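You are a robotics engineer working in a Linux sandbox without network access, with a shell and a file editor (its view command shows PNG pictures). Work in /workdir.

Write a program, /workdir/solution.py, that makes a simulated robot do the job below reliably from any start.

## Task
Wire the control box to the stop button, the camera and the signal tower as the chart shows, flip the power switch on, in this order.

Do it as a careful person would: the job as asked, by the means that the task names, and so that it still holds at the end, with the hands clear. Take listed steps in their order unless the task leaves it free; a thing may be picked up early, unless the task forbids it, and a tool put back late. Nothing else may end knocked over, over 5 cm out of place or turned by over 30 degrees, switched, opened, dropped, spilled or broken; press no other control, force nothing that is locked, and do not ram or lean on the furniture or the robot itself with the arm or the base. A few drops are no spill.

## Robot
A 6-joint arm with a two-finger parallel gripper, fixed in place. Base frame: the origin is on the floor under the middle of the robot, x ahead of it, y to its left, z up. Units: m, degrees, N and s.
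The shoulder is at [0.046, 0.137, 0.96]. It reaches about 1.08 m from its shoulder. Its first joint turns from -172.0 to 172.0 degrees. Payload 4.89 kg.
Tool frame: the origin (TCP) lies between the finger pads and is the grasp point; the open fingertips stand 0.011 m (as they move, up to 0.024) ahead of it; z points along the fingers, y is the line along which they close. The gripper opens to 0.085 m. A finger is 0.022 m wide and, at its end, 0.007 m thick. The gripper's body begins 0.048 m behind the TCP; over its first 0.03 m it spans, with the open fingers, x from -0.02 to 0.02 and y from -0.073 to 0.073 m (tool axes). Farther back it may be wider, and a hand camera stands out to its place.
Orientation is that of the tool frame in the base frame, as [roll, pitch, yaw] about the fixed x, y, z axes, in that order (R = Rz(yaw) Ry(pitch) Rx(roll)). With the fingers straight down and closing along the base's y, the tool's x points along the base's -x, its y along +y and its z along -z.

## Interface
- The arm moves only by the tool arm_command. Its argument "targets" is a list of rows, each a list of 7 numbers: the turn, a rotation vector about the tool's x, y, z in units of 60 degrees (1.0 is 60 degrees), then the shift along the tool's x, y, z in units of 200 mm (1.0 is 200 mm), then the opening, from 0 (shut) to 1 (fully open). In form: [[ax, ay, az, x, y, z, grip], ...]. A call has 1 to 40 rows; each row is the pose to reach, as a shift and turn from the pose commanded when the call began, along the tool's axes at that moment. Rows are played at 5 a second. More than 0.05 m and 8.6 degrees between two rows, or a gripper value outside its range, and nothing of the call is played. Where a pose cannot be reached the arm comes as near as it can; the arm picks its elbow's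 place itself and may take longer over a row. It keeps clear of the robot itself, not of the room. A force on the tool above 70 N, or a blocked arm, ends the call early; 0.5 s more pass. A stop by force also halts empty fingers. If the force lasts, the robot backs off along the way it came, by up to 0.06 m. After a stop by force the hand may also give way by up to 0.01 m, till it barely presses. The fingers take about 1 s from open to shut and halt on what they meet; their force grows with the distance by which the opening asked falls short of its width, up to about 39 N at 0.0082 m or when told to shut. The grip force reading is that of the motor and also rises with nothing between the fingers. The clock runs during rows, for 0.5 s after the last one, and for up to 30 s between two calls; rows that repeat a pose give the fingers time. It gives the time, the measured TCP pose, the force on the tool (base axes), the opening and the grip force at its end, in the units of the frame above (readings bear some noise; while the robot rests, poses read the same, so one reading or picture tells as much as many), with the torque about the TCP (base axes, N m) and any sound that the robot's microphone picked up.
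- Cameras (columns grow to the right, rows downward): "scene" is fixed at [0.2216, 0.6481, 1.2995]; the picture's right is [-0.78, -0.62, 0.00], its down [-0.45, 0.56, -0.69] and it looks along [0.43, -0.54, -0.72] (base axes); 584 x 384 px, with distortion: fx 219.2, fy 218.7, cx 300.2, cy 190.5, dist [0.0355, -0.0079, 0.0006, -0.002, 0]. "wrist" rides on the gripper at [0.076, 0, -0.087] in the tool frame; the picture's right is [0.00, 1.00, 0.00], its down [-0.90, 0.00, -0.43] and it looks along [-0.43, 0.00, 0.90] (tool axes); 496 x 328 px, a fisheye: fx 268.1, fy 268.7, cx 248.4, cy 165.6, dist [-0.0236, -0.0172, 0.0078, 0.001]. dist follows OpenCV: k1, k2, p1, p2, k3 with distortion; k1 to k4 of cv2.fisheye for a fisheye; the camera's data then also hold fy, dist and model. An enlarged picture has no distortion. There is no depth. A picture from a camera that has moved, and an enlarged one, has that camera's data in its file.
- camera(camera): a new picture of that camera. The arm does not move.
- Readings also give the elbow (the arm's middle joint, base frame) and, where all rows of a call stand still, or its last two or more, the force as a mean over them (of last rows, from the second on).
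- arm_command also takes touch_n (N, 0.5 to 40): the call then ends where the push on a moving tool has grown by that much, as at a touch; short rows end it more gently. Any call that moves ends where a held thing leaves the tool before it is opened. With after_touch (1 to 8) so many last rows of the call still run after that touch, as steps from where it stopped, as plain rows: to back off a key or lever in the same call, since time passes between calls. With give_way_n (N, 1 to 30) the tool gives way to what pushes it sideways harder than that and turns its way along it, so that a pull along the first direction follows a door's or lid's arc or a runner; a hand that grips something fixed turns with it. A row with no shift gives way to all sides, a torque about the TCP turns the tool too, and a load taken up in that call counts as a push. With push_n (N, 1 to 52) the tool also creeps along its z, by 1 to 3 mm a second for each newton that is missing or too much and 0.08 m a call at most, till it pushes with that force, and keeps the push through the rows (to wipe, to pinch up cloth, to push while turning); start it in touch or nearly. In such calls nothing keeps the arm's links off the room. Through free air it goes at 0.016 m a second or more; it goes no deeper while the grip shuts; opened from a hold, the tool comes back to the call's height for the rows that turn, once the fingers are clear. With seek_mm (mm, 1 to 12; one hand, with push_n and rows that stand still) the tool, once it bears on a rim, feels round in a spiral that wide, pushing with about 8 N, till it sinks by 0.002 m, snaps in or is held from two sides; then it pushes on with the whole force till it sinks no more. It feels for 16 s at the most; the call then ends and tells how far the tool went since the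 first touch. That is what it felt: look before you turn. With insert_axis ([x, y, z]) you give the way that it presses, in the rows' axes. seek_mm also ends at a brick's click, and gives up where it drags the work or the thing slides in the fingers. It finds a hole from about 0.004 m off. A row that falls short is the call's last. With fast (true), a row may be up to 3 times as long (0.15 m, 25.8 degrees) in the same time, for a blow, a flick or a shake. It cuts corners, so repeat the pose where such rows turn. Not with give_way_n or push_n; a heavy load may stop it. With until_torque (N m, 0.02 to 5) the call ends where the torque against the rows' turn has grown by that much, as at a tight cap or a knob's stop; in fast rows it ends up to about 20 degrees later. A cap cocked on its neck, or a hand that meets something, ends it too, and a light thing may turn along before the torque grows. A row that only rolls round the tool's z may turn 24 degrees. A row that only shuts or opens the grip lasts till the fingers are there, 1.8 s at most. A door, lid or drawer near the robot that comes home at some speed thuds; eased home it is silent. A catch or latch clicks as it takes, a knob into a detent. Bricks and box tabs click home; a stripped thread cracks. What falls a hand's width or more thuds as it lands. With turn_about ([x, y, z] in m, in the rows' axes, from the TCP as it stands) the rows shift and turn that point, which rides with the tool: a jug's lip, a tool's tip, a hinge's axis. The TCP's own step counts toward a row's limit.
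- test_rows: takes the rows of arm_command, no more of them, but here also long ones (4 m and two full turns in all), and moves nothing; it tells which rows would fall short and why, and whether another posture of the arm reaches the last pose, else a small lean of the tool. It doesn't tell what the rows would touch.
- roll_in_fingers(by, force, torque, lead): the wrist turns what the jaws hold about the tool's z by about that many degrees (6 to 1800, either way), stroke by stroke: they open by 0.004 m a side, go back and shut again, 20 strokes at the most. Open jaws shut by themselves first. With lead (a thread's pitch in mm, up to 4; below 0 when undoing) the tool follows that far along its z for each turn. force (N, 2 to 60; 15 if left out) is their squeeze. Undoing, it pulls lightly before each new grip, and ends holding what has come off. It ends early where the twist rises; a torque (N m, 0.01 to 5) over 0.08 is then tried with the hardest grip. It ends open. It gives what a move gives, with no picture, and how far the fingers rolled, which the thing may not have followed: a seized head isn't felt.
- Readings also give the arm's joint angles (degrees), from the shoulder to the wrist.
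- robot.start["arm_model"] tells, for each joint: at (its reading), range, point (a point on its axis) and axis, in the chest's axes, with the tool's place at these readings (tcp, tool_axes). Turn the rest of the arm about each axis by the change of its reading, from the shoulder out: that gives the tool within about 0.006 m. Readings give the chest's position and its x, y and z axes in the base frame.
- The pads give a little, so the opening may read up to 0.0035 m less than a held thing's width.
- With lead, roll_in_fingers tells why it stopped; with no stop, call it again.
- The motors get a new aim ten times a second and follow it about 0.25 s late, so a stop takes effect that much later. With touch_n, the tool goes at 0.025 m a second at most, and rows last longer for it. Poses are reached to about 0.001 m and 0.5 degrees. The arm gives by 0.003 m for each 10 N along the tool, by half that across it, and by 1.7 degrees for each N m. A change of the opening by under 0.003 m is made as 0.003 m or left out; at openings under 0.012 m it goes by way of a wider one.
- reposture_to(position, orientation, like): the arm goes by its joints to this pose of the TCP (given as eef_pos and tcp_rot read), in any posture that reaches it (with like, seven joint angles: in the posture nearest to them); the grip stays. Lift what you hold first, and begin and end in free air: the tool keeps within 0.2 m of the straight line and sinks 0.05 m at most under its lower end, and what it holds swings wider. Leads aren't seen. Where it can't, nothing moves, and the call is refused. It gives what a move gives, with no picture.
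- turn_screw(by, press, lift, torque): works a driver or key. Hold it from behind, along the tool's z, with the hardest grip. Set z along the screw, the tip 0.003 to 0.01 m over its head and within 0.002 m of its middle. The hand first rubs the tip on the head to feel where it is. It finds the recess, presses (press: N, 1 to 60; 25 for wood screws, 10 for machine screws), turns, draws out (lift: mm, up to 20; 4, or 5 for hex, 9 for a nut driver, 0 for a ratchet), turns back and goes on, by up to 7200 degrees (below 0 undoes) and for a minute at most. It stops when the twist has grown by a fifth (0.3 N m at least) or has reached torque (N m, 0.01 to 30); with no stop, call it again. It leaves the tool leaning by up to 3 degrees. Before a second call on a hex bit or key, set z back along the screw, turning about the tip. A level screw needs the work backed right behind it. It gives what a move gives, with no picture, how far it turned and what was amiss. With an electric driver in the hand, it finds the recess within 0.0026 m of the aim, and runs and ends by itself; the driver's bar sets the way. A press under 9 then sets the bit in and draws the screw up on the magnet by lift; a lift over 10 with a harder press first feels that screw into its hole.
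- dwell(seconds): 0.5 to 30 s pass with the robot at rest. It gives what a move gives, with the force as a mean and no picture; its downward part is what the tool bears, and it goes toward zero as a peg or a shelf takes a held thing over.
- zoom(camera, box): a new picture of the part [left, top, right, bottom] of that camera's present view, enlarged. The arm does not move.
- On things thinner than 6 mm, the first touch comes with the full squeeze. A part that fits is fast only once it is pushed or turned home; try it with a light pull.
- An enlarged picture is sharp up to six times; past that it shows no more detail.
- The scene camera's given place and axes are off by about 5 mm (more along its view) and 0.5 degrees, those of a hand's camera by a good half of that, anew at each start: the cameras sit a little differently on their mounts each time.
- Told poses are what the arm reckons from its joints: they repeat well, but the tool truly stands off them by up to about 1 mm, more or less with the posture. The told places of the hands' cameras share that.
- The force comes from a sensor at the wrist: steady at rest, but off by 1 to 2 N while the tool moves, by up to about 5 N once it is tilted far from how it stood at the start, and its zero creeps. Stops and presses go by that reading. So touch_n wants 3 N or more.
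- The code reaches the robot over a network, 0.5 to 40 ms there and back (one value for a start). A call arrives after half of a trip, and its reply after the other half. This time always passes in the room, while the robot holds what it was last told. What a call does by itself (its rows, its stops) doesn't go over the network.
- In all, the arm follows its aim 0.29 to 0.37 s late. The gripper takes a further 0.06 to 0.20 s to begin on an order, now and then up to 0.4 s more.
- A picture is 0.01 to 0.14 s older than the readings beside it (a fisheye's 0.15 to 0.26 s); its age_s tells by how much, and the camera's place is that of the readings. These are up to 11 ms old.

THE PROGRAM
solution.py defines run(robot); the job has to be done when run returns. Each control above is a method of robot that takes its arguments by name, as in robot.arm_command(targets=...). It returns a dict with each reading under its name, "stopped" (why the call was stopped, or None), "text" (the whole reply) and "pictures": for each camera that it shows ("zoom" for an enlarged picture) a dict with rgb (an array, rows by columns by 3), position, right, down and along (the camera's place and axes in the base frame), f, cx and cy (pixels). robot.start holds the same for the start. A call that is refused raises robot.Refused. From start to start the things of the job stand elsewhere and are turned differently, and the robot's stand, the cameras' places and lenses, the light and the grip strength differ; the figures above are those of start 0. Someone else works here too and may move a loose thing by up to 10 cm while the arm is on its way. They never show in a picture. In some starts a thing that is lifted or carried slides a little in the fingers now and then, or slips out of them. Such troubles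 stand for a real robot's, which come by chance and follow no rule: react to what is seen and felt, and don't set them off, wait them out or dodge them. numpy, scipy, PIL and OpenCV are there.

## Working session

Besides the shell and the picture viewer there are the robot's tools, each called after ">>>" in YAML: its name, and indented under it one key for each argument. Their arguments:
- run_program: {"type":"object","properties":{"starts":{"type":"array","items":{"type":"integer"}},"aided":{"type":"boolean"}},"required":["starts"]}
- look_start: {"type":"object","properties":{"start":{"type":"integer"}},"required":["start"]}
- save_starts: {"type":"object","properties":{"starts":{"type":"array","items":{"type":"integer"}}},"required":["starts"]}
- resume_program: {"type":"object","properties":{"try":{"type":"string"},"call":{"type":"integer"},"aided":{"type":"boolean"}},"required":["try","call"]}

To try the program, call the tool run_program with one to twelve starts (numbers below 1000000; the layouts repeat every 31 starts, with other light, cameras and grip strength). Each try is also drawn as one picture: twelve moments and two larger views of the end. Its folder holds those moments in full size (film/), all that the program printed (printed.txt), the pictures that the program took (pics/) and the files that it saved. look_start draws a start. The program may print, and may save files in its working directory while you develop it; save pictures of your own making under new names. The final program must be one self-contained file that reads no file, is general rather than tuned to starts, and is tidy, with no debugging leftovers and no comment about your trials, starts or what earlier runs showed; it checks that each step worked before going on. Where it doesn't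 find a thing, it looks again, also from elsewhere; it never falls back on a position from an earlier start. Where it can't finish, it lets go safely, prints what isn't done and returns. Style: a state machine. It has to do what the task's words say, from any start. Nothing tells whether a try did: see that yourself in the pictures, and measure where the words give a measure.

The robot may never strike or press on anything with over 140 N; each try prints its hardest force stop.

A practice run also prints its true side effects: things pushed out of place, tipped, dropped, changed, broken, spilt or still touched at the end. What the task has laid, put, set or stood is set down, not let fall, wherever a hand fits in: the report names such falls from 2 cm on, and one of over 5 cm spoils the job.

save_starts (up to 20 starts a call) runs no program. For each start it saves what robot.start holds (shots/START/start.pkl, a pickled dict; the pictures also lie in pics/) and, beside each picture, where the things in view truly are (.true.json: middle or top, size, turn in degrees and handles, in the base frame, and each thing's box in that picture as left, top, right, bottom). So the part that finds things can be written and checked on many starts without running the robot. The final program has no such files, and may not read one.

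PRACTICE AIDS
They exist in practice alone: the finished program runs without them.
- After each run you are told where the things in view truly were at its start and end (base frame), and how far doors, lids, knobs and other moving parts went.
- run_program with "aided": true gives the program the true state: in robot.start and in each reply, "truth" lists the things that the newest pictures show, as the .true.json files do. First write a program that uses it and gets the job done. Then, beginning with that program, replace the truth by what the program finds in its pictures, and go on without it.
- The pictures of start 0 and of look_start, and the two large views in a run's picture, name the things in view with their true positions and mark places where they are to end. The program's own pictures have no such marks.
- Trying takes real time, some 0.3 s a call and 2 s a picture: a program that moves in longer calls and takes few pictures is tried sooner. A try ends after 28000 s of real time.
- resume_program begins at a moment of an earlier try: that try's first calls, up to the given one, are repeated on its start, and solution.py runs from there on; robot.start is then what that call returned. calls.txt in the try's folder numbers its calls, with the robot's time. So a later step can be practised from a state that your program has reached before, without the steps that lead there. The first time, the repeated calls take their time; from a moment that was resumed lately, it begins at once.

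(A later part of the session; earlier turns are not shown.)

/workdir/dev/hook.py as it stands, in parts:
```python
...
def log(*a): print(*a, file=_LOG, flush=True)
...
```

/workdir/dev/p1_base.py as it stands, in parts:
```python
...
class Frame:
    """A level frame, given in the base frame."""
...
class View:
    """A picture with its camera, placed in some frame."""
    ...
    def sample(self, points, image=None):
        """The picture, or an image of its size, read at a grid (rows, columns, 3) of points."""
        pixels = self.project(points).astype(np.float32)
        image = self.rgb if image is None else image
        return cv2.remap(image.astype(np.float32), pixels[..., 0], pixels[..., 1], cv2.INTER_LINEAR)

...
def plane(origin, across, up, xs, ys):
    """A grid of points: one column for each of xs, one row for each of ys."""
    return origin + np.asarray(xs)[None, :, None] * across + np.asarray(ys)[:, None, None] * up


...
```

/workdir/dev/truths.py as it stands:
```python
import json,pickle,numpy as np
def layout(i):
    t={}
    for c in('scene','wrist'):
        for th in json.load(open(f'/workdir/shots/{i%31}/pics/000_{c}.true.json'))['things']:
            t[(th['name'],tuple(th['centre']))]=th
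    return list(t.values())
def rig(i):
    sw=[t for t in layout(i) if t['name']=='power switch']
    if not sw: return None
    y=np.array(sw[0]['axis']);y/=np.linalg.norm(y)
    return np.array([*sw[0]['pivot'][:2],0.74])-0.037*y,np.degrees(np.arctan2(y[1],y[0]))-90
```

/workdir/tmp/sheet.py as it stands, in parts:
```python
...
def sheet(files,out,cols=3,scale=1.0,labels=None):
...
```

>>> run_program:
  starts: [4,5,6,8,14,25]

```text
start 4: the program ran to its end; ended at 32 s after 26 calls; force stops 0; side effects: none; picture: runs/011_start4/film.png
truly, at the start (base frame, m): red lead middle [0.511, 0.532, 0.744]; red plug middle [0.332, 0.534, 0.747], turned 88.0 degrees; red plug middle [0.686, 0.549, 0.747], turned -83.0 degrees; blue lead middle [0.462, 0.477, 0.743]; blue plug middle [0.261, 0.514, 0.746], turned 77.0 degrees; blue plug middle [0.663, 0.44, 0.746], turned -100.0 degrees; yellow lead middle [0.712, 0.412, 0.743]; yellow plug middle [0.48, 0.429, 0.747], turned 85.0 degrees; yellow plug middle [0.944, 0.389, 0.747], turned -95.0 degrees; power switch middle [0.545, 0.632, 0.816], turned to -10.0 degrees (shut -10.0, open 10.0)
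truly, at the end (base frame, m): red lead middle [0.511, 0.532, 0.744]; red plug middle [0.332, 0.534, 0.747], turned 88.0 degrees; red plug middle [0.686, 0.549, 0.747], turned -83.0 degrees; blue lead middle [0.462, 0.477, 0.743]; blue plug middle [0.261, 0.514, 0.746], turned 77.0 degrees; blue plug middle [0.663, 0.44, 0.746], turned -100.0 degrees; yellow lead middle [0.712, 0.412, 0.743]; yellow plug middle [0.48, 0.429, 0.747], turned 85.0 degrees; yellow plug middle [0.944, 0.389, 0.747], turned -95.0 degrees
truly, parts that move: power switch turns from -10 (shut) to 10 (open) degrees: -10 at the start, -10 to -10 on the way, -10 at the end

start 5: the program ran to its end; ended at 30 s after 26 calls; force stops 0; side effects: none; picture: runs/011_start5/film.png
truly, at the start (base frame, m): red lead middle [0.663, 0.189, 0.743]; red plug middle [0.522, 0.297, 0.748], turned 52.0 degrees; red plug middle [0.801, 0.079, 0.748], turned -132.0 degrees; blue lead middle [0.717, 0.065, 0.744]; blue plug middle [0.624, 0.248, 0.749], turned 23.0 degrees; blue plug middle [0.818, -0.111, 0.746], turned -153.0 degrees; yellow lead middle [0.66, 0.103, 0.744]; yellow plug middle [0.457, 0.218, 0.747], turned 61.0 degrees; yellow plug middle [0.866, -0.003, 0.747], turned -117.0 degrees; power switch middle [0.797, 0.168, 0.816], turned to -10.0 degrees (shut -10.0, open 10.0)
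truly, at the end (base frame, m): red lead middle [0.663, 0.189, 0.743]; red plug middle [0.522, 0.297, 0.748], turned 52.0 degrees; red plug middle [0.801, 0.079, 0.748], turned -132.0 degrees; blue lead middle [0.717, 0.065, 0.744]; blue plug middle [0.624, 0.248, 0.749], turned 23.0 degrees; blue plug middle [0.818, -0.111, 0.746], turned -153.0 degrees; yellow lead middle [0.66, 0.103, 0.744]; yellow plug middle [0.457, 0.218, 0.747], turned 61.0 degrees; yellow plug middle [0.866, -0.003, 0.747], turned -117.0 degrees; power switch middle [0.797, 0.168, 0.816], turned to -10.0 degrees (shut -10.0, open 10.0)
truly, parts that move: power switch turns from -10 (shut) to 10 (open) degrees: -10 at the start, -10 to -10 on the way, -10 at the end

start 6: the program ran to its end; ended at 35 s after 28 calls; force stops 0; side effects: none; picture: runs/011_start6/film.png
truly, at the start (base frame, m): red lead middle [0.314, 0.582, 0.743]; red plug middle [0.137, 0.595, 0.748], turned 85.0 degrees; red plug middle [0.491, 0.567, 0.748], turned -95.0 degrees; blue lead middle [0.401, 0.533, 0.743]; blue plug middle [0.196, 0.532, 0.746], turned 90.0 degrees; blue plug middle [0.605, 0.534, 0.746], turned -90.0 degrees; yellow lead middle [0.435, 0.456, 0.743]; yellow plug middle [0.202, 0.442, 0.747], turned 93.0 degrees; yellow plug middle [0.667, 0.465, 0.747], turned -87.0 degrees; power switch middle [0.395, 0.732, 0.816], turned to -10.0 degrees (shut -10.0, open 10.0)
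truly, at the end (base frame, m): red lead middle [0.314, 0.582, 0.743]; red plug middle [0.137, 0.595, 0.748], turned 85.0 degrees; red plug middle [0.491, 0.567, 0.748], turned -95.0 degrees; blue lead middle [0.401, 0.533, 0.743]; blue plug middle [0.196, 0.532, 0.746], turned 90.0 degrees; blue plug middle [0.605, 0.534, 0.746], turned -90.0 degrees; yellow lead middle [0.435, 0.456, 0.743]; yellow plug middle [0.202, 0.442, 0.747], turned 93.0 degrees; yellow plug middle [0.667, 0.465, 0.747], turned -87.0 degrees; wiring chart middle [0.37, 0.922, 0.873], turned -10.0 degrees
truly, parts that move: power switch turns from -10 (shut) to 10 (open) degrees: -10 at the start, -10 to -10 on the way, -10 at the end

start 8: the program ran to its end; ended at 33 s after 28 calls; force stops 0; side effects: none; picture: runs/011_start8/film.png
truly, at the start (base frame, m): red lead middle [0.348, 0.535, 0.743]; red plug middle [0.172, 0.561, 0.748], turned 81.0 degrees; red plug middle [0.523, 0.507, 0.748], turned -99.0 degrees; blue lead middle [0.473, 0.48, 0.743]; blue plug middle [0.269, 0.488, 0.746], turned 88.0 degrees; blue plug middle [0.677, 0.471, 0.746], turned -92.0 degrees; yellow lead middle [0.448, 0.397, 0.743]; yellow plug middle [0.215, 0.402, 0.747], turned 88.0 degrees; yellow plug middle [0.681, 0.387, 0.747], turned -92.0 degrees; power switch middle [0.445, 0.682, 0.816], turned to -10.0 degrees (shut -10.0, open 10.0)
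truly, at the end (base frame, m): red lead middle [0.348, 0.535, 0.743]; red plug middle [0.172, 0.561, 0.748], turned 81.0 degrees; red plug middle [0.523, 0.507, 0.748], turned -99.0 degrees; blue lead middle [0.473, 0.48, 0.743]; blue plug middle [0.269, 0.488, 0.746], turned 88.0 degrees; blue plug middle [0.677, 0.471, 0.746], turned -92.0 degrees; yellow lead middle [0.448, 0.397, 0.743]; yellow plug middle [0.215, 0.402, 0.747], turned 88.0 degrees; yellow plug middle [0.681, 0.387, 0.747], turned -92.0 degrees; power switch middle [0.445, 0.682, 0.816], turned to -10.0 degrees (shut -10.0, open 10.0)
truly, parts that move: power switch turns from -10 (shut) to 10 (open) degrees: -10 at the start, -10 to -10 on the way, -10 at the end

start 14: the program ran to its end; ended at 32 s after 26 calls; force stops 0; side effects: none; picture: runs/011_start14/film.png
truly, at the start (base frame, m): red lead middle [0.46, 0.572, 0.743]; red plug middle [0.287, 0.531, 0.748], turned 103.0 degrees; red plug middle [0.633, 0.61, 0.748], turned -77.0 degrees; blue lead middle [0.595, 0.527, 0.743]; blue plug middle [0.395, 0.482, 0.746], turned 102.0 degrees; blue plug middle [0.794, 0.571, 0.746], turned -78.0 degrees; yellow lead middle [0.6, 0.464, 0.743]; yellow plug middle [0.369, 0.437, 0.747], turned 96.0 degrees; yellow plug middle [0.832, 0.485, 0.747], turned -84.0 degrees; power switch middle [0.545, 0.682, 0.816], turned to -10.0 degrees (shut -10.0, open 10.0)
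truly, at the end (base frame, m): red lead middle [0.46, 0.572, 0.743]; red plug middle [0.287, 0.531, 0.748], turned 103.0 degrees; red plug middle [0.633, 0.61, 0.748], turned -77.0 degrees; blue lead middle [0.595, 0.527, 0.743]; blue plug middle [0.395, 0.482, 0.746], turned 102.0 degrees; blue plug middle [0.794, 0.571, 0.746], turned -78.0 degrees; yellow lead middle [0.6, 0.464, 0.743]; yellow plug middle [0.369, 0.437, 0.747], turned 96.0 degrees; yellow plug middle [0.832, 0.485, 0.747], turned -84.0 degrees; power switch middle [0.545, 0.682, 0.816], turned to -10.0 degrees (shut -10.0, open 10.0)
truly, parts that move: power switch turns from -10 (shut) to 10 (open) degrees: -10 at the start, -10 to -10 on the way, -10 at the end

start 25: the program ran to its end; ended at 31 s after 26 calls; force stops 0; side effects: none; picture: runs/011_start25/film.png
truly, at the start (base frame, m): red lead middle [0.867, -0.131, 0.743]; red plug middle [1.004, -0.018, 0.748], turned -51.0 degrees; red plug middle [0.729, -0.244, 0.748], turned 129.0 degrees; blue lead middle [0.626, -0.281, 0.743]; blue plug middle [0.716, -0.097, 0.746], turned -26.0 degrees; blue plug middle [0.536, -0.465, 0.746], turned 154.0 degrees; yellow lead middle [0.544, -0.244, 0.743]; yellow plug middle [0.676, -0.052, 0.747], turned -35.0 degrees; yellow plug middle [0.407, -0.432, 0.747], turned 145.0 degrees; power switch middle [0.804, -0.302, 0.816], turned to -10.0 degrees (shut -10.0, open 10.0)
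truly, at the end (base frame, m): red lead middle [0.867, -0.131, 0.743]; red plug middle [0.729, -0.244, 0.748], turned 129.0 degrees; blue lead middle [0.626, -0.281, 0.743]; blue plug middle [0.716, -0.097, 0.746], turned -26.0 degrees; blue plug middle [0.536, -0.465, 0.746], turned 154.0 degrees; yellow lead middle [0.544, -0.244, 0.743]; yellow plug middle [0.676, -0.052, 0.747], turned -35.0 degrees; yellow plug middle [0.407, -0.432, 0.747], turned 145.0 degrees
truly, parts that move: power switch turns from -10 (shut) to 10 (open) degrees: -10 at the start, -10 to -10 on the way, -10 at the end
```

```bash
cd /workdir; for d in $(ls -d runs/* | tail -6); do echo $d; grep -e SOCK -e real -e 'reach' $d/log.txt; grep '^    ' $d/log.txt | tail -1; done
```

```text
runs/011_start14
SOCK {'OUT': [-265.0, 0.1, 40.0], 'STOP': [-140.0, -0.1, 40.0], 'AUX': [-90.0, -0.0, 40.0], 'CAM': [-39.9, 0.0, 39.9], 'LAMP': [10.1, 0.0, 40.1], 'NET': [140.0, 0.0, 40.1], 'IN': [264.9, 0.0, 39.9]} []
real 32 pics 13
    41 Frame(origin=array([0.54367828, 0.64390893, 0.74109704]), yaw=np.float64(0.024202662667250144)) [-1.9 -0.2  4.8 -0.8 -2.3 -2.1]
runs/011_start25
SOCK {'OUT': [-265.0, 0.0, 40.0], 'STOP': [-139.8, -0.0, 40.0], 'AUX': [-89.8, -0.0, 40.0], 'CAM': [-39.8, 0.0, 39.9], 'LAMP': [10.1, -0.1, 40.0], 'NET': [139.8, -0.0, 40.1], 'IN': [264.6, 0.0, 39.9]} []
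real 28 pics 13
    40 Frame(origin=array([ 0.77627127, -0.27654514,  0.74125953]), yaw=np.float64(-135.17742848767827)) [-0.6  0.9  7.1  0.4 -0.9  3.5]
runs/011_start4
SOCK {'OUT': [-265.1, 0.1, 40.0], 'STOP': [-140.0, -0.1, 40.0], 'AUX': [-90.0, -0.0, 40.0], 'CAM': [-40.0, 0.0, 40.0], 'LAMP': [10.0, 0.0, 39.9], 'NET': [140.0, -0.0, 40.0], 'IN': [265.1, 0.0, 40.0]} []
real 32 pics 13
    41 Frame(origin=array([0.54436024, 0.59488907, 0.74041142]), yaw=np.float64(-0.022255713264191693)) [ 1.9  1.7  6.5 -3.4  2.5 -4.2]
runs/011_start5
SOCK {'OUT': [-264.8, 0.1, 40.1], 'STOP': [-139.9, -0.1, 40.0], 'AUX': [-90.0, -0.1, 40.1], 'CAM': [-40.0, 0.0, 40.0], 'LAMP': [10.0, -0.1, 40.0], 'NET': [139.9, 0.0, 39.9], 'IN': [264.8, 0.0, 39.9]} []
real 31 pics 13
    42 Frame(origin=array([0.7699631 , 0.14074142, 0.74087598]), yaw=np.float64(-44.98568525863302)) [ 1.8  0.1 -5.3 -0.6  1.1 -0.4]
runs/011_start6
SOCK {'OUT': [-265.2, 0.0, 39.9], 'STOP': [-140.0, -0.1, 39.9], 'AUX': [-90.0, -0.0, 39.9], 'CAM': [-39.9, 0.1, 39.9], 'LAMP': [10.1, 0.0, 40.0], 'NET': [140.1, 0.1, 40.2], 'IN': [265.0, -0.1, 40.2]} []
real 35 pics 14
    41 Frame(origin=array([0.39506594, 0.69547927, 0.74103952]), yaw=np.float64(-0.02412057637461485)) [-1.7  0.7  0.2 -3.8 -3.7 -0.4]
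runs/011_start8
SOCK {'OUT': [-265.0, 0.0, 39.8], 'STOP': [-139.9, -0.0, 39.9], 'AUX': [-89.9, 0.0, 39.9], 'CAM': [-39.9, 0.1, 39.9], 'LAMP': [10.1, -0.1, 40.0], 'NET': [139.9, -0.0, 40.2], 'IN': [264.7, 0.0, 40.3]} []
real 30 pics 14
    41 Frame(origin=array([0.4458063 , 0.64527689, 0.74103864]), yaw=np.float64(-0.08290278462391708)) [ 2.2 -0.6  2.5  1.2 -2.4 -1.4]
```

```bash
cd /workdir
cat > dev/load.py <<'E'
import pickle,cv2,glob,os,numpy as np
def pics(d):
    L=pickle.load(open(d+'/pics.pkl','rb'))
    for p in L: p['pic']['rgb']=cv2.imdecode(p['pic']['rgb'],1)
    return L
def src(*parts):
    return ''.join(open(f'/workdir/dev/{p}').read() for p in parts)
E
cat > tmp/t_ov.py <<'E'
import sys;sys.path[:0]=['/workdir/dev','/workdir/tmp']
from load import *;from sheet import sheet
exec(src('p1_base.py','p2_arm.py','p3_sockets.py'))
ims=[];sc=[]
for d in sorted(glob.glob('/workdir/runs/011_*')):
    o,yaw,m=pickle.load(open(d+'/sv.pkl','rb'));P=pics(d)
    v=View(P[-2]['pic'],Frame(o,yaw),m)
    g=plane(Z*0.006,X,Y,np.arange(-0.42,0.5,0.001),np.arange(0.05,-0.36,-0.001))
    im=v.sample(g);ims.append(im.astype(np.uint8)[...,::-1])
    t=np.median(im[100:300,150:700].reshape(-1,3),0);print(d,t)
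    n=im/t;r,gr,b=np.moveaxis(n,-1,0)
    sc.append(np.clip(np.dstack([(b-np.maximum(gr,r))/(b+gr+0.3)*3,(np.minimum(gr,r)-b)/(gr+b+0.3)*1.4,(r-1.5*np.maximum(gr,b))/(r+gr+0.3)*1.4])*255,0,255).astype(np.uint8))
sheet([x for p in zip(ims,sc) for x in p],'/workdir/tmp/a.png',2,0.8)
E
python3 tmp/t_ov.py
```

```text
/workdir/runs/011_start14 [131.44531 136.9375  138.1206 ]
/workdir/runs/011_start25 [108.34375 122.0083  131.53125]
/workdir/runs/011_start4 [115.71777  124.396484 130.5     ]
/workdir/runs/011_start5 [113.91113 120.30859 116.5625 ]
/workdir/runs/011_start6 [135.      133.0918  134.03955]
/workdir/runs/011_start8 [156.3125  169.74805 178.6753 ]
```

View /workdir/tmp/a.png

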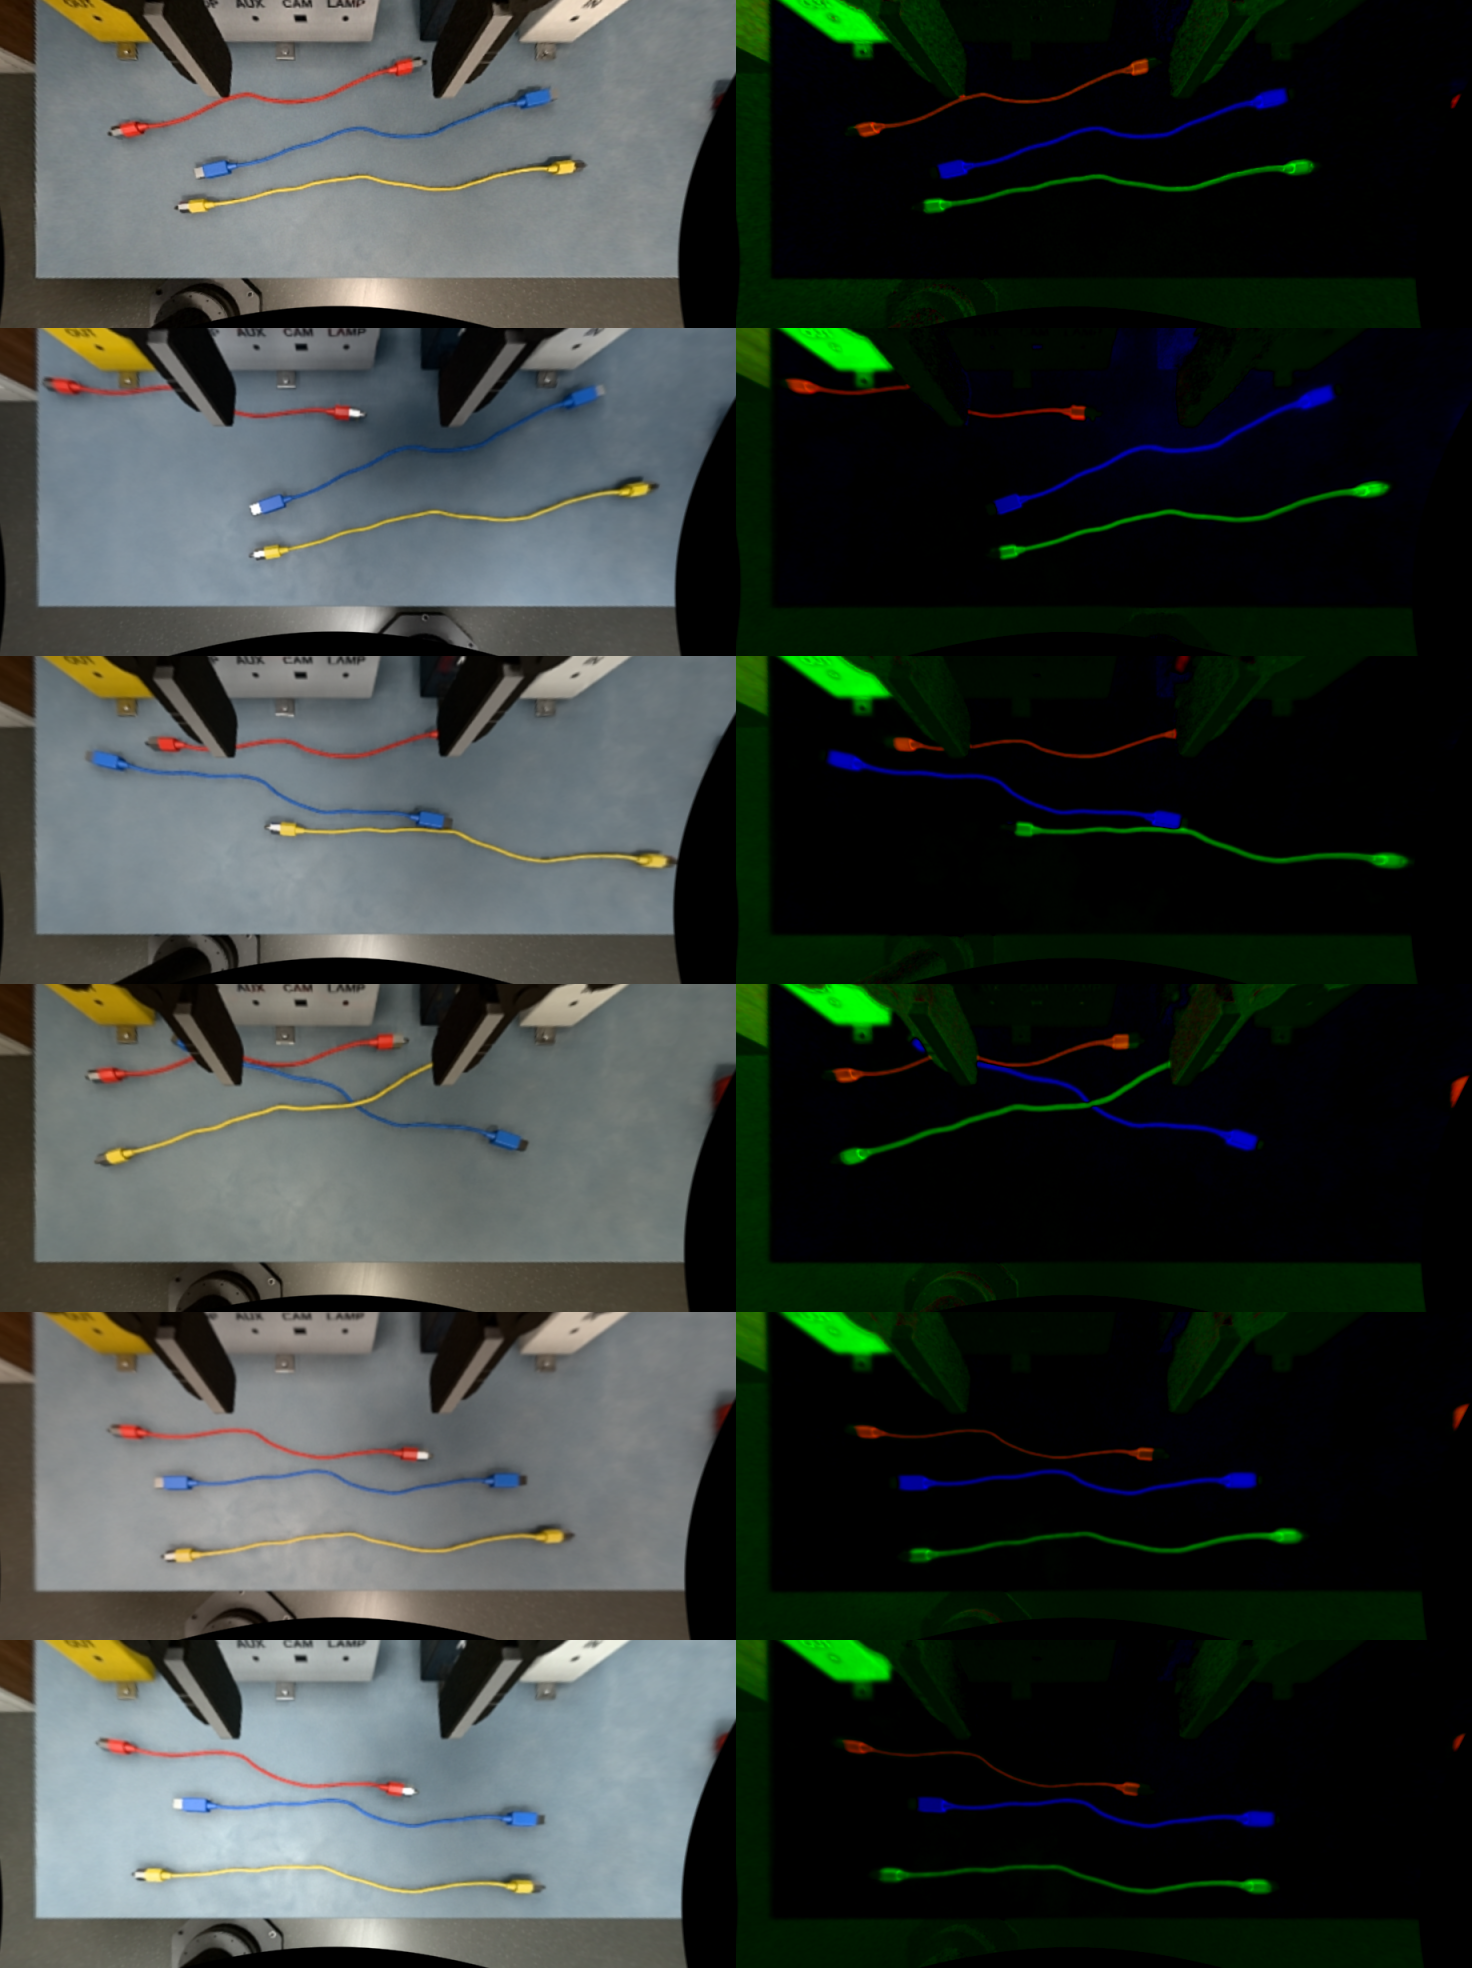

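```bash
cd /workdir && ls -la . dev tmp runs | head -120
```

```text
.:
total 64
drwxr-xr-x  8 agent agent  4096 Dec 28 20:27 .
drwxr-xr-x 22 root  root   4096 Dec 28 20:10 ..
drwxr-xr-x  2 agent agent  4096 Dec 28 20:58 dev
drwxr-xr-x  2 agent agent  4096 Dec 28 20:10 pics
drwxr-xr-x 16 agent agent  4096 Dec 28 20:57 runs
drwxr-xr-x 33 agent agent  4096 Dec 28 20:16 shots
-rw-r--r--  1 agent agent 28165 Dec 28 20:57 solution.py
drwxr-xr-x  3 agent agent  4096 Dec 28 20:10 start0
drwxr-xr-x  2 agent agent  4096 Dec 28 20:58 tmp

dev:
total 84
drwxr-xr-x 2 agent agent  4096 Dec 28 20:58 .
drwxr-xr-x 8 agent agent  4096 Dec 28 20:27 ..
-rw-r--r-- 1 agent agent   766 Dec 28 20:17 ex1.py
-rw-r--r-- 1 agent agent  1201 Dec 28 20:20 ex2.py
-rw-r--r-- 1 agent agent  2735 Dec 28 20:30 ex3.py
-rw-r--r-- 1 agent agent  3046 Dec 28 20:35 ex4.py
-rw-r--r-- 1 agent agent   945 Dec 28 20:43 ex5.py
-rw-r--r-- 1 agent agent  2891 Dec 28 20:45 ex6.py
-rw-r--r-- 1 agent agent  1369 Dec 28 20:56 ex7.py
-rw-r--r-- 1 agent agent  1479 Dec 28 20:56 hook.py
-rw-r--r-- 1 agent agent  3409 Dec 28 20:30 lib0.py
-rw-r--r-- 1 agent agent   257 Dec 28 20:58 load.py
-rw-r--r-- 1 agent agent 10715 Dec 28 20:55 p1_base.py
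-rw-r--r-- 1 agent agent 10147 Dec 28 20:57 p2_arm.py
-rw-r--r-- 1 agent agent  4455 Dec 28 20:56 p3_sockets.py
-rw-r--r-- 1 agent agent   501 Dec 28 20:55 truths.py

runs:
total 64
drwxr-xr-x 16 agent agent 4096 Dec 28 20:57 .
drwxr-xr-x  8 agent agent 4096 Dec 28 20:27 ..
drwxr-xr-x  3 agent agent 4096 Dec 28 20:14 002_start1
drwxr-xr-x  4 agent agent 4096 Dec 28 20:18 004_start0
drwxr-xr-x  4 agent agent 4096 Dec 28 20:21 005_start0
drwxr-xr-x  4 agent agent 4096 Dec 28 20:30 006_start0
drwxr-xr-x  4 agent agent 4096 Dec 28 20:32 007_start0
drwxr-xr-x  4 agent agent 4096 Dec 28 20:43 008_start0
drwxr-xr-x  3 agent agent 4096 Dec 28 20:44 009_start0
drwxr-xr-x  4 agent agent 4096 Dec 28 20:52 010_start0
drwxr-xr-x  4 agent agent 4096 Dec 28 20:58 011_start14
drwxr-xr-x  4 agent agent 4096 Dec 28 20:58 011_start25
drwxr-xr-x  4 agent agent 4096 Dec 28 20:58 011_start4
drwxr-xr-x  4 agent agent 4096 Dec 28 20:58 011_start5
drwxr-xr-x  4 agent agent 4096 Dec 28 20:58 011_start6
drwxr-xr-x  4 agent agent 4096 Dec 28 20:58 011_start8

tmp:
total 12760
drwxr-xr-x 2 agent agent    4096 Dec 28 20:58 .
drwxr-xr-x 8 agent agent    4096 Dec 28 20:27 ..
-rw-r--r-- 1 agent agent 2108491 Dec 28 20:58 a.png
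-rw-r--r-- 1 agent agent 4301770 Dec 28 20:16 s0.png
-rw-r--r-- 1 agent agent 4133456 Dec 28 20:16 s1.png
-rw-r--r-- 1 agent agent 2492068 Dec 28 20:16 s2.png
-rw-r--r-- 1 agent agent     655 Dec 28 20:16 sheet.py
-rw-r--r-- 1 agent agent     801 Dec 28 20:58 t_ov.py
-rw-r--r-- 1 agent agent     698 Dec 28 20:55 t_rig.py
```

```bash
cd /workdir && cat dev/p1_base.py
```

```text
"""Wire the control box to the stop button, the camera and the signal tower, then switch it on.

The job is a state machine (class Job). Most places are given in the rig frame: its origin is on
the table, on the line of the devices' front faces, in front of the power switch; x runs along the
row of devices from the stop button to the tower, y points into the sockets and z up.
Lengths are in metres and angles in degrees.
"""
from collections import namedtuple
from dataclasses import dataclass, replace
from itertools import product

import cv2
import numpy as np
from scipy import ndimage
from scipy.optimize import least_squares
from scipy.spatial.transform import Rotation

X, Y, Z = np.eye(3)

# The chart: each lead with its two sockets, left to right, in the order of the job.
WIRING = {"red": ("OUT", "STOP"), "blue": ("CAM", "NET"), "yellow": ("LAMP", "IN")}

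# The devices' build. The sockets are searched for around these places, and then measured.
SOCKET_X = {"OUT": -0.265, "STOP": -0.140, "AUX": -0.090, "CAM": -0.040, "LAMP": 0.010,
            "NET": 0.140, "IN": 0.265}
SOCKET_Z = 0.040
ROCKER = np.array([0.0, 0.037, 0.079])
DEVICES = np.array([
    [[-0.300, 0.000, 0.0], [-0.230, 0.070, 0.072]],      # stop button
    [[-0.286, 0.014, 0.0], [-0.244, 0.056, 0.105]],      # its mushroom
    [[-0.175, 0.000, 0.0], [0.045, 0.075, 0.072]],       # control box
    [[-0.014, 0.028, 0.0], [0.014, 0.046, 0.083]],       # its rocker
    [[0.107, 0.000, 0.0], [0.173, 0.066, 0.072]],        # camera
    [[0.099, 0.018, 0.095], [0.181, 0.046, 0.123]],      # its head
    [[0.232, 0.000, 0.0], [0.298, 0.066, 0.072]],        # signal tower
    [[0.242, 0.010, 0.0], [0.288, 0.056, 0.187]],        # its lamps
])
TABS = np.array([[[x - 0.010, -0.020, 0.0], [x + 0.010, 0.0, 0.005]]
                 for x in (-0.265, -0.065, 0.140, 0.265)])


class Setback(Exception):
    """A step did not work out; the job goes on from a safe state."""


def unit(v):
    return v / np.linalg.norm(v, axis=-1, keepdims=True)


def wrap(angle):
    return (angle + 180.0) % 360.0 - 180.0


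def level(heading):
    """The level unit vector with this heading."""
    return np.array([np.cos(np.radians(heading)), np.sin(np.radians(heading)), 0.0])


def heading_of(v):
    return float(np.degrees(np.arctan2(v[1], v[0])))


def turn(heading=0.0, pitch=0.0, roll=0.0):
    """Axes of a thing whose x points along the heading, raised by pitch and rolled about itself."""
    return Rotation.from_euler("xyz", [roll, -pitch, heading], degrees=True).as_matrix()


def corners(box):
    return np.array(list(product(*np.transpose(box))))


@dataclass(frozen=True)
class Frame:
    """A level frame, given in the base frame."""
    origin: np.ndarray
    yaw: float

    @property
    def axes(self):
        return turn(self.yaw)

    def to_base(self, points):
        return np.asarray(points) @ self.axes.T + self.origin

    def from_base(self, points):
        return (np.asarray(points) - self.origin) @ self.axes


BASE = Frame(np.zeros(3), 0.0)


# ---------------------------------------------------------------------------------- pictures

class View:
    """A picture with its camera, placed in some frame."""

    def __init__(self, picture, frame=BASE, mount=np.zeros(6)):
        """mount: shift and rotation vector, in the camera's axes, that correct its told pose."""
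        self.picture = picture
        self.rgb = np.ascontiguousarray(picture["rgb"])
        told = np.column_stack([picture["right"], picture["down"], picture["along"]])
        self.position = frame.from_base(picture["position"] + told @ mount[:3])
        self.axes = frame.axes.T @ told @ Rotation.from_rotvec(mount[3:]).as_matrix()
        self.focal = np.array([picture["f"], picture.get("fy", picture["f"])])
        self.centre = np.array([picture["cx"], picture["cy"]])
        self.dist = np.asarray(picture.get("dist", np.zeros(5)), float)
        self.fisheye = picture.get("model") == "fisheye"

    def project(self, points):
        """Pixels of points (any shape that ends in 3); far outside for points behind the camera."""
        x, y, z = np.moveaxis((np.asarray(points) - self.position) @ self.axes, -1, 0)
        if self.fisheye:
            radius = np.maximum(np.hypot(x, y), 1e-9)
            angle = np.minimum(np.arctan2(radius, z), 1.5)
            scale = angle * np.polyval([*self.dist[3::-1], 1.0], angle ** 2) / radius
            u, v = x * scale, y * scale
        else:
            k1, k2, p1, p2, k3 = self.dist
            u, v = x / np.maximum(z, 1e-6), y / np.maximum(z, 1e-6)
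            r2 = np.minimum(u * u + v * v, 4.0)
            scale = 1 + k1 * r2 + k2 * r2 ** 2 + k3 * r2 ** 3
            u, v = (u * scale + 2 * p1 * u * v + p2 * (r2 + 2 * u * u),
                    v * scale + 2 * p2 * u * v + p1 * (r2 + 2 * v * v))
        return np.clip(np.stack([u, v], -1) * self.focal + self.centre, -1e4, 1e4)

    def rays(self, pixels):
        flat = ((np.asarray(pixels, float) - self.centre) / self.focal).reshape(1, -1, 2)
        undistort = cv2.fisheye.undistortPoints if self.fisheye else cv2.undistortPoints
        flat = undistort(flat, np.eye(3), self.dist).reshape(-1, 2)
        return unit(np.column_stack([flat, np.ones(len(flat))]) @ self.axes.T)

    def shows(self, points, margin=2):
        pixels = self.project(points)
        size = np.array(self.rgb.shape[1::-1])
        return np.all((pixels >= margin) & (pixels < size - 1 - margin), axis=-1)

    def sample(self, points, image=None):
        """The picture, or an image of its size, read at a grid (rows, columns, 3) of points."""
        pixels = self.project(points).astype(np.float32)
        image = self.rgb if image is None else image
        return cv2.remap(image.astype(np.float32), pixels[..., 0], pixels[..., 1], cv2.INTER_LINEAR)

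    def shadow(self, solids, grow=0):
        """Mask of the pixels covered by convex solids, each given by its corners."""
        mask = np.zeros(self.rgb.shape[:2], np.uint8)
        for solid in solids:
            middles = (solid[:, None] + solid[None]).reshape(-1, 3) / 2
            cv2.fillConvexPoly(mask, cv2.convexHull(np.int32(self.project(middles).round())), 1)
        return cv2.dilate(mask, np.ones((2 * grow + 1,) * 2, np.uint8)) > 0


def plane(origin, across, up, xs, ys):
    """A grid of points: one column for each of xs, one row for each of ys."""
    return origin + np.asarray(xs)[None, :, None] * across + np.asarray(ys)[:, None, None] * up


# ------------------------------------------------------------------------------ finding the rig

RIG_MARKS = [("red", (-0.265, 0.035, 0.097)), ("yellow", (-0.265, 0.030, 0.042)),
             ("green", (0.000, 0.037, 0.078)), ("green", (0.265, 0.033, 0.117)),
             ("yellow", (0.265, 0.033, 0.142)), ("red", (0.265, 0.033, 0.168))]
RIG_FACES = ([("yellow", (x, y, z)) for x in (-0.288, -0.242) for y, z in ((0.0, 0.03), (0.01, 0.07))]
             + [("pale", (x, 0.02, 0.07)) for x in (-0.16, -0.12, -0.08, -0.04, 0.03)]
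             + [("dark", (x, 0.01, 0.05)) for x in (0.12, 0.14, 0.16)]
             + [("pale", (x, 0.005, 0.065)) for x in (0.242, 0.288)])


def paint_masks(rgb):
    """Where the picture shows each of the devices' paints."""
    hue, saturation, value = np.moveaxis(cv2.cvtColor(rgb, cv2.COLOR_RGB2HSV).astype(int), -1, 0)
    bright = np.percentile(value, 97)
    vivid = (saturation > 125) & (value > 0.25 * bright)
    return {"red": vivid & ((hue < 8) | (hue > 172)),
            "yellow": vivid & (hue > 13) & (hue < 35),
            "green": (saturation > 80) & (value > 0.18 * bright) & (hue > 48) & (hue < 84),
            "pale": (saturation < 85) & (value > 0.5 * bright),
            "dark": value < 0.36 * bright}


def blob_centres(mask, most=40):
    _, _, stats, centres = cv2.connectedComponentsWithStats(mask.astype(np.uint8), connectivity=4)
    area, extent = stats[1:, 4], stats[1:, 2:4].max(axis=1)
    compact = np.flatnonzero((area >= 3) & (area > 0.2 * extent ** 2))
    return centres[1:][compact[np.argsort(-area[compact])][:most]]


def frames_through(view, ray_a, mark_a, ray_b, mark_b):
    """The level frames that put two marks on their two rays."""
    if max(ray_a[2], ray_b[2]) > -0.08:
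        return
    slope_a, slope_b = ray_a / -ray_a[2], ray_b / -ray_b[2]
    spread, offset = (slope_b - slope_a)[:2], (slope_a * mark_a[2] - slope_b * mark_b[2])[:2]
    gap = (mark_b - mark_a)[:2]
    for height in np.roots([spread @ spread, 2 * spread @ offset, offset @ offset - gap @ gap]):
        if np.isreal(height) and 0.2 < height.real < 1.2:
            yaw = heading_of(spread * height.real + offset) - heading_of(gap)
            place = view.position + slope_a * (height.real - mark_a[2])
            yield Frame(place - turn(yaw) @ mark_a, yaw)


def find_rig(picture):
    """The rig frame from the coloured parts of the devices, or None if they are not in view."""
    view = View(picture)
    masks = paint_masks(view.rgb)
    blobs = {paint: blob_centres(masks[paint]) for paint in ("red", "yellow", "green")}
    if not all(len(found) for found in blobs.values()):
        return None
    rays = {paint: view.rays(found) for paint, found in blobs.items()}
    near = {paint: ndimage.binary_dilation(mask) for paint, mask in masks.items()}
    probes = RIG_MARKS + RIG_FACES
    places = np.array([place for _, place in probes])

    def agreement(frame):
        points = frame.to_base(places)
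        if not 0.4 < frame.origin[2] < 1.1 or np.linalg.norm(frame.origin[:2]) > 1.4:
            return 0.0
        hits = [shown and near[paint][v, u] for (paint, _), shown, (u, v)
                in zip(probes, view.shows(points), view.project(points).round().astype(int))]
        return (np.mean(hits[:len(RIG_MARKS)]) + np.mean(hits[len(RIG_MARKS):])) / 2

    guesses = [frame for a, b in ((0, 3), (0, 2), (1, 3), (1, 5))
               for ray_a, ray_b in product(rays[probes[a][0]], rays[probes[b][0]])
               for frame in frames_through(view, ray_a, places[a], ray_b, places[b])]
    best = max(guesses, key=agreement, default=None)
    if best is None or agreement(best) < 0.72:
        return None

    def misses(state):
        pixels = view.project(Frame(state[:3], state[3]).to_base(places[:len(RIG_MARKS)]))
        nearest = [blobs[paint][np.argmin(np.linalg.norm(blobs[paint] - pixel, axis=1))]
                   for (paint, _), pixel in zip(RIG_MARKS, pixels)]
        return np.ravel(pixels - nearest)

    state = least_squares(misses, [*best.origin, best.yaw], loss="cauchy", f_scale=1.5,
                          x_scale=[0.01, 0.01, 0.01, 1.0]).x
    return Frame(state[:3], wrap(state[3]))
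```

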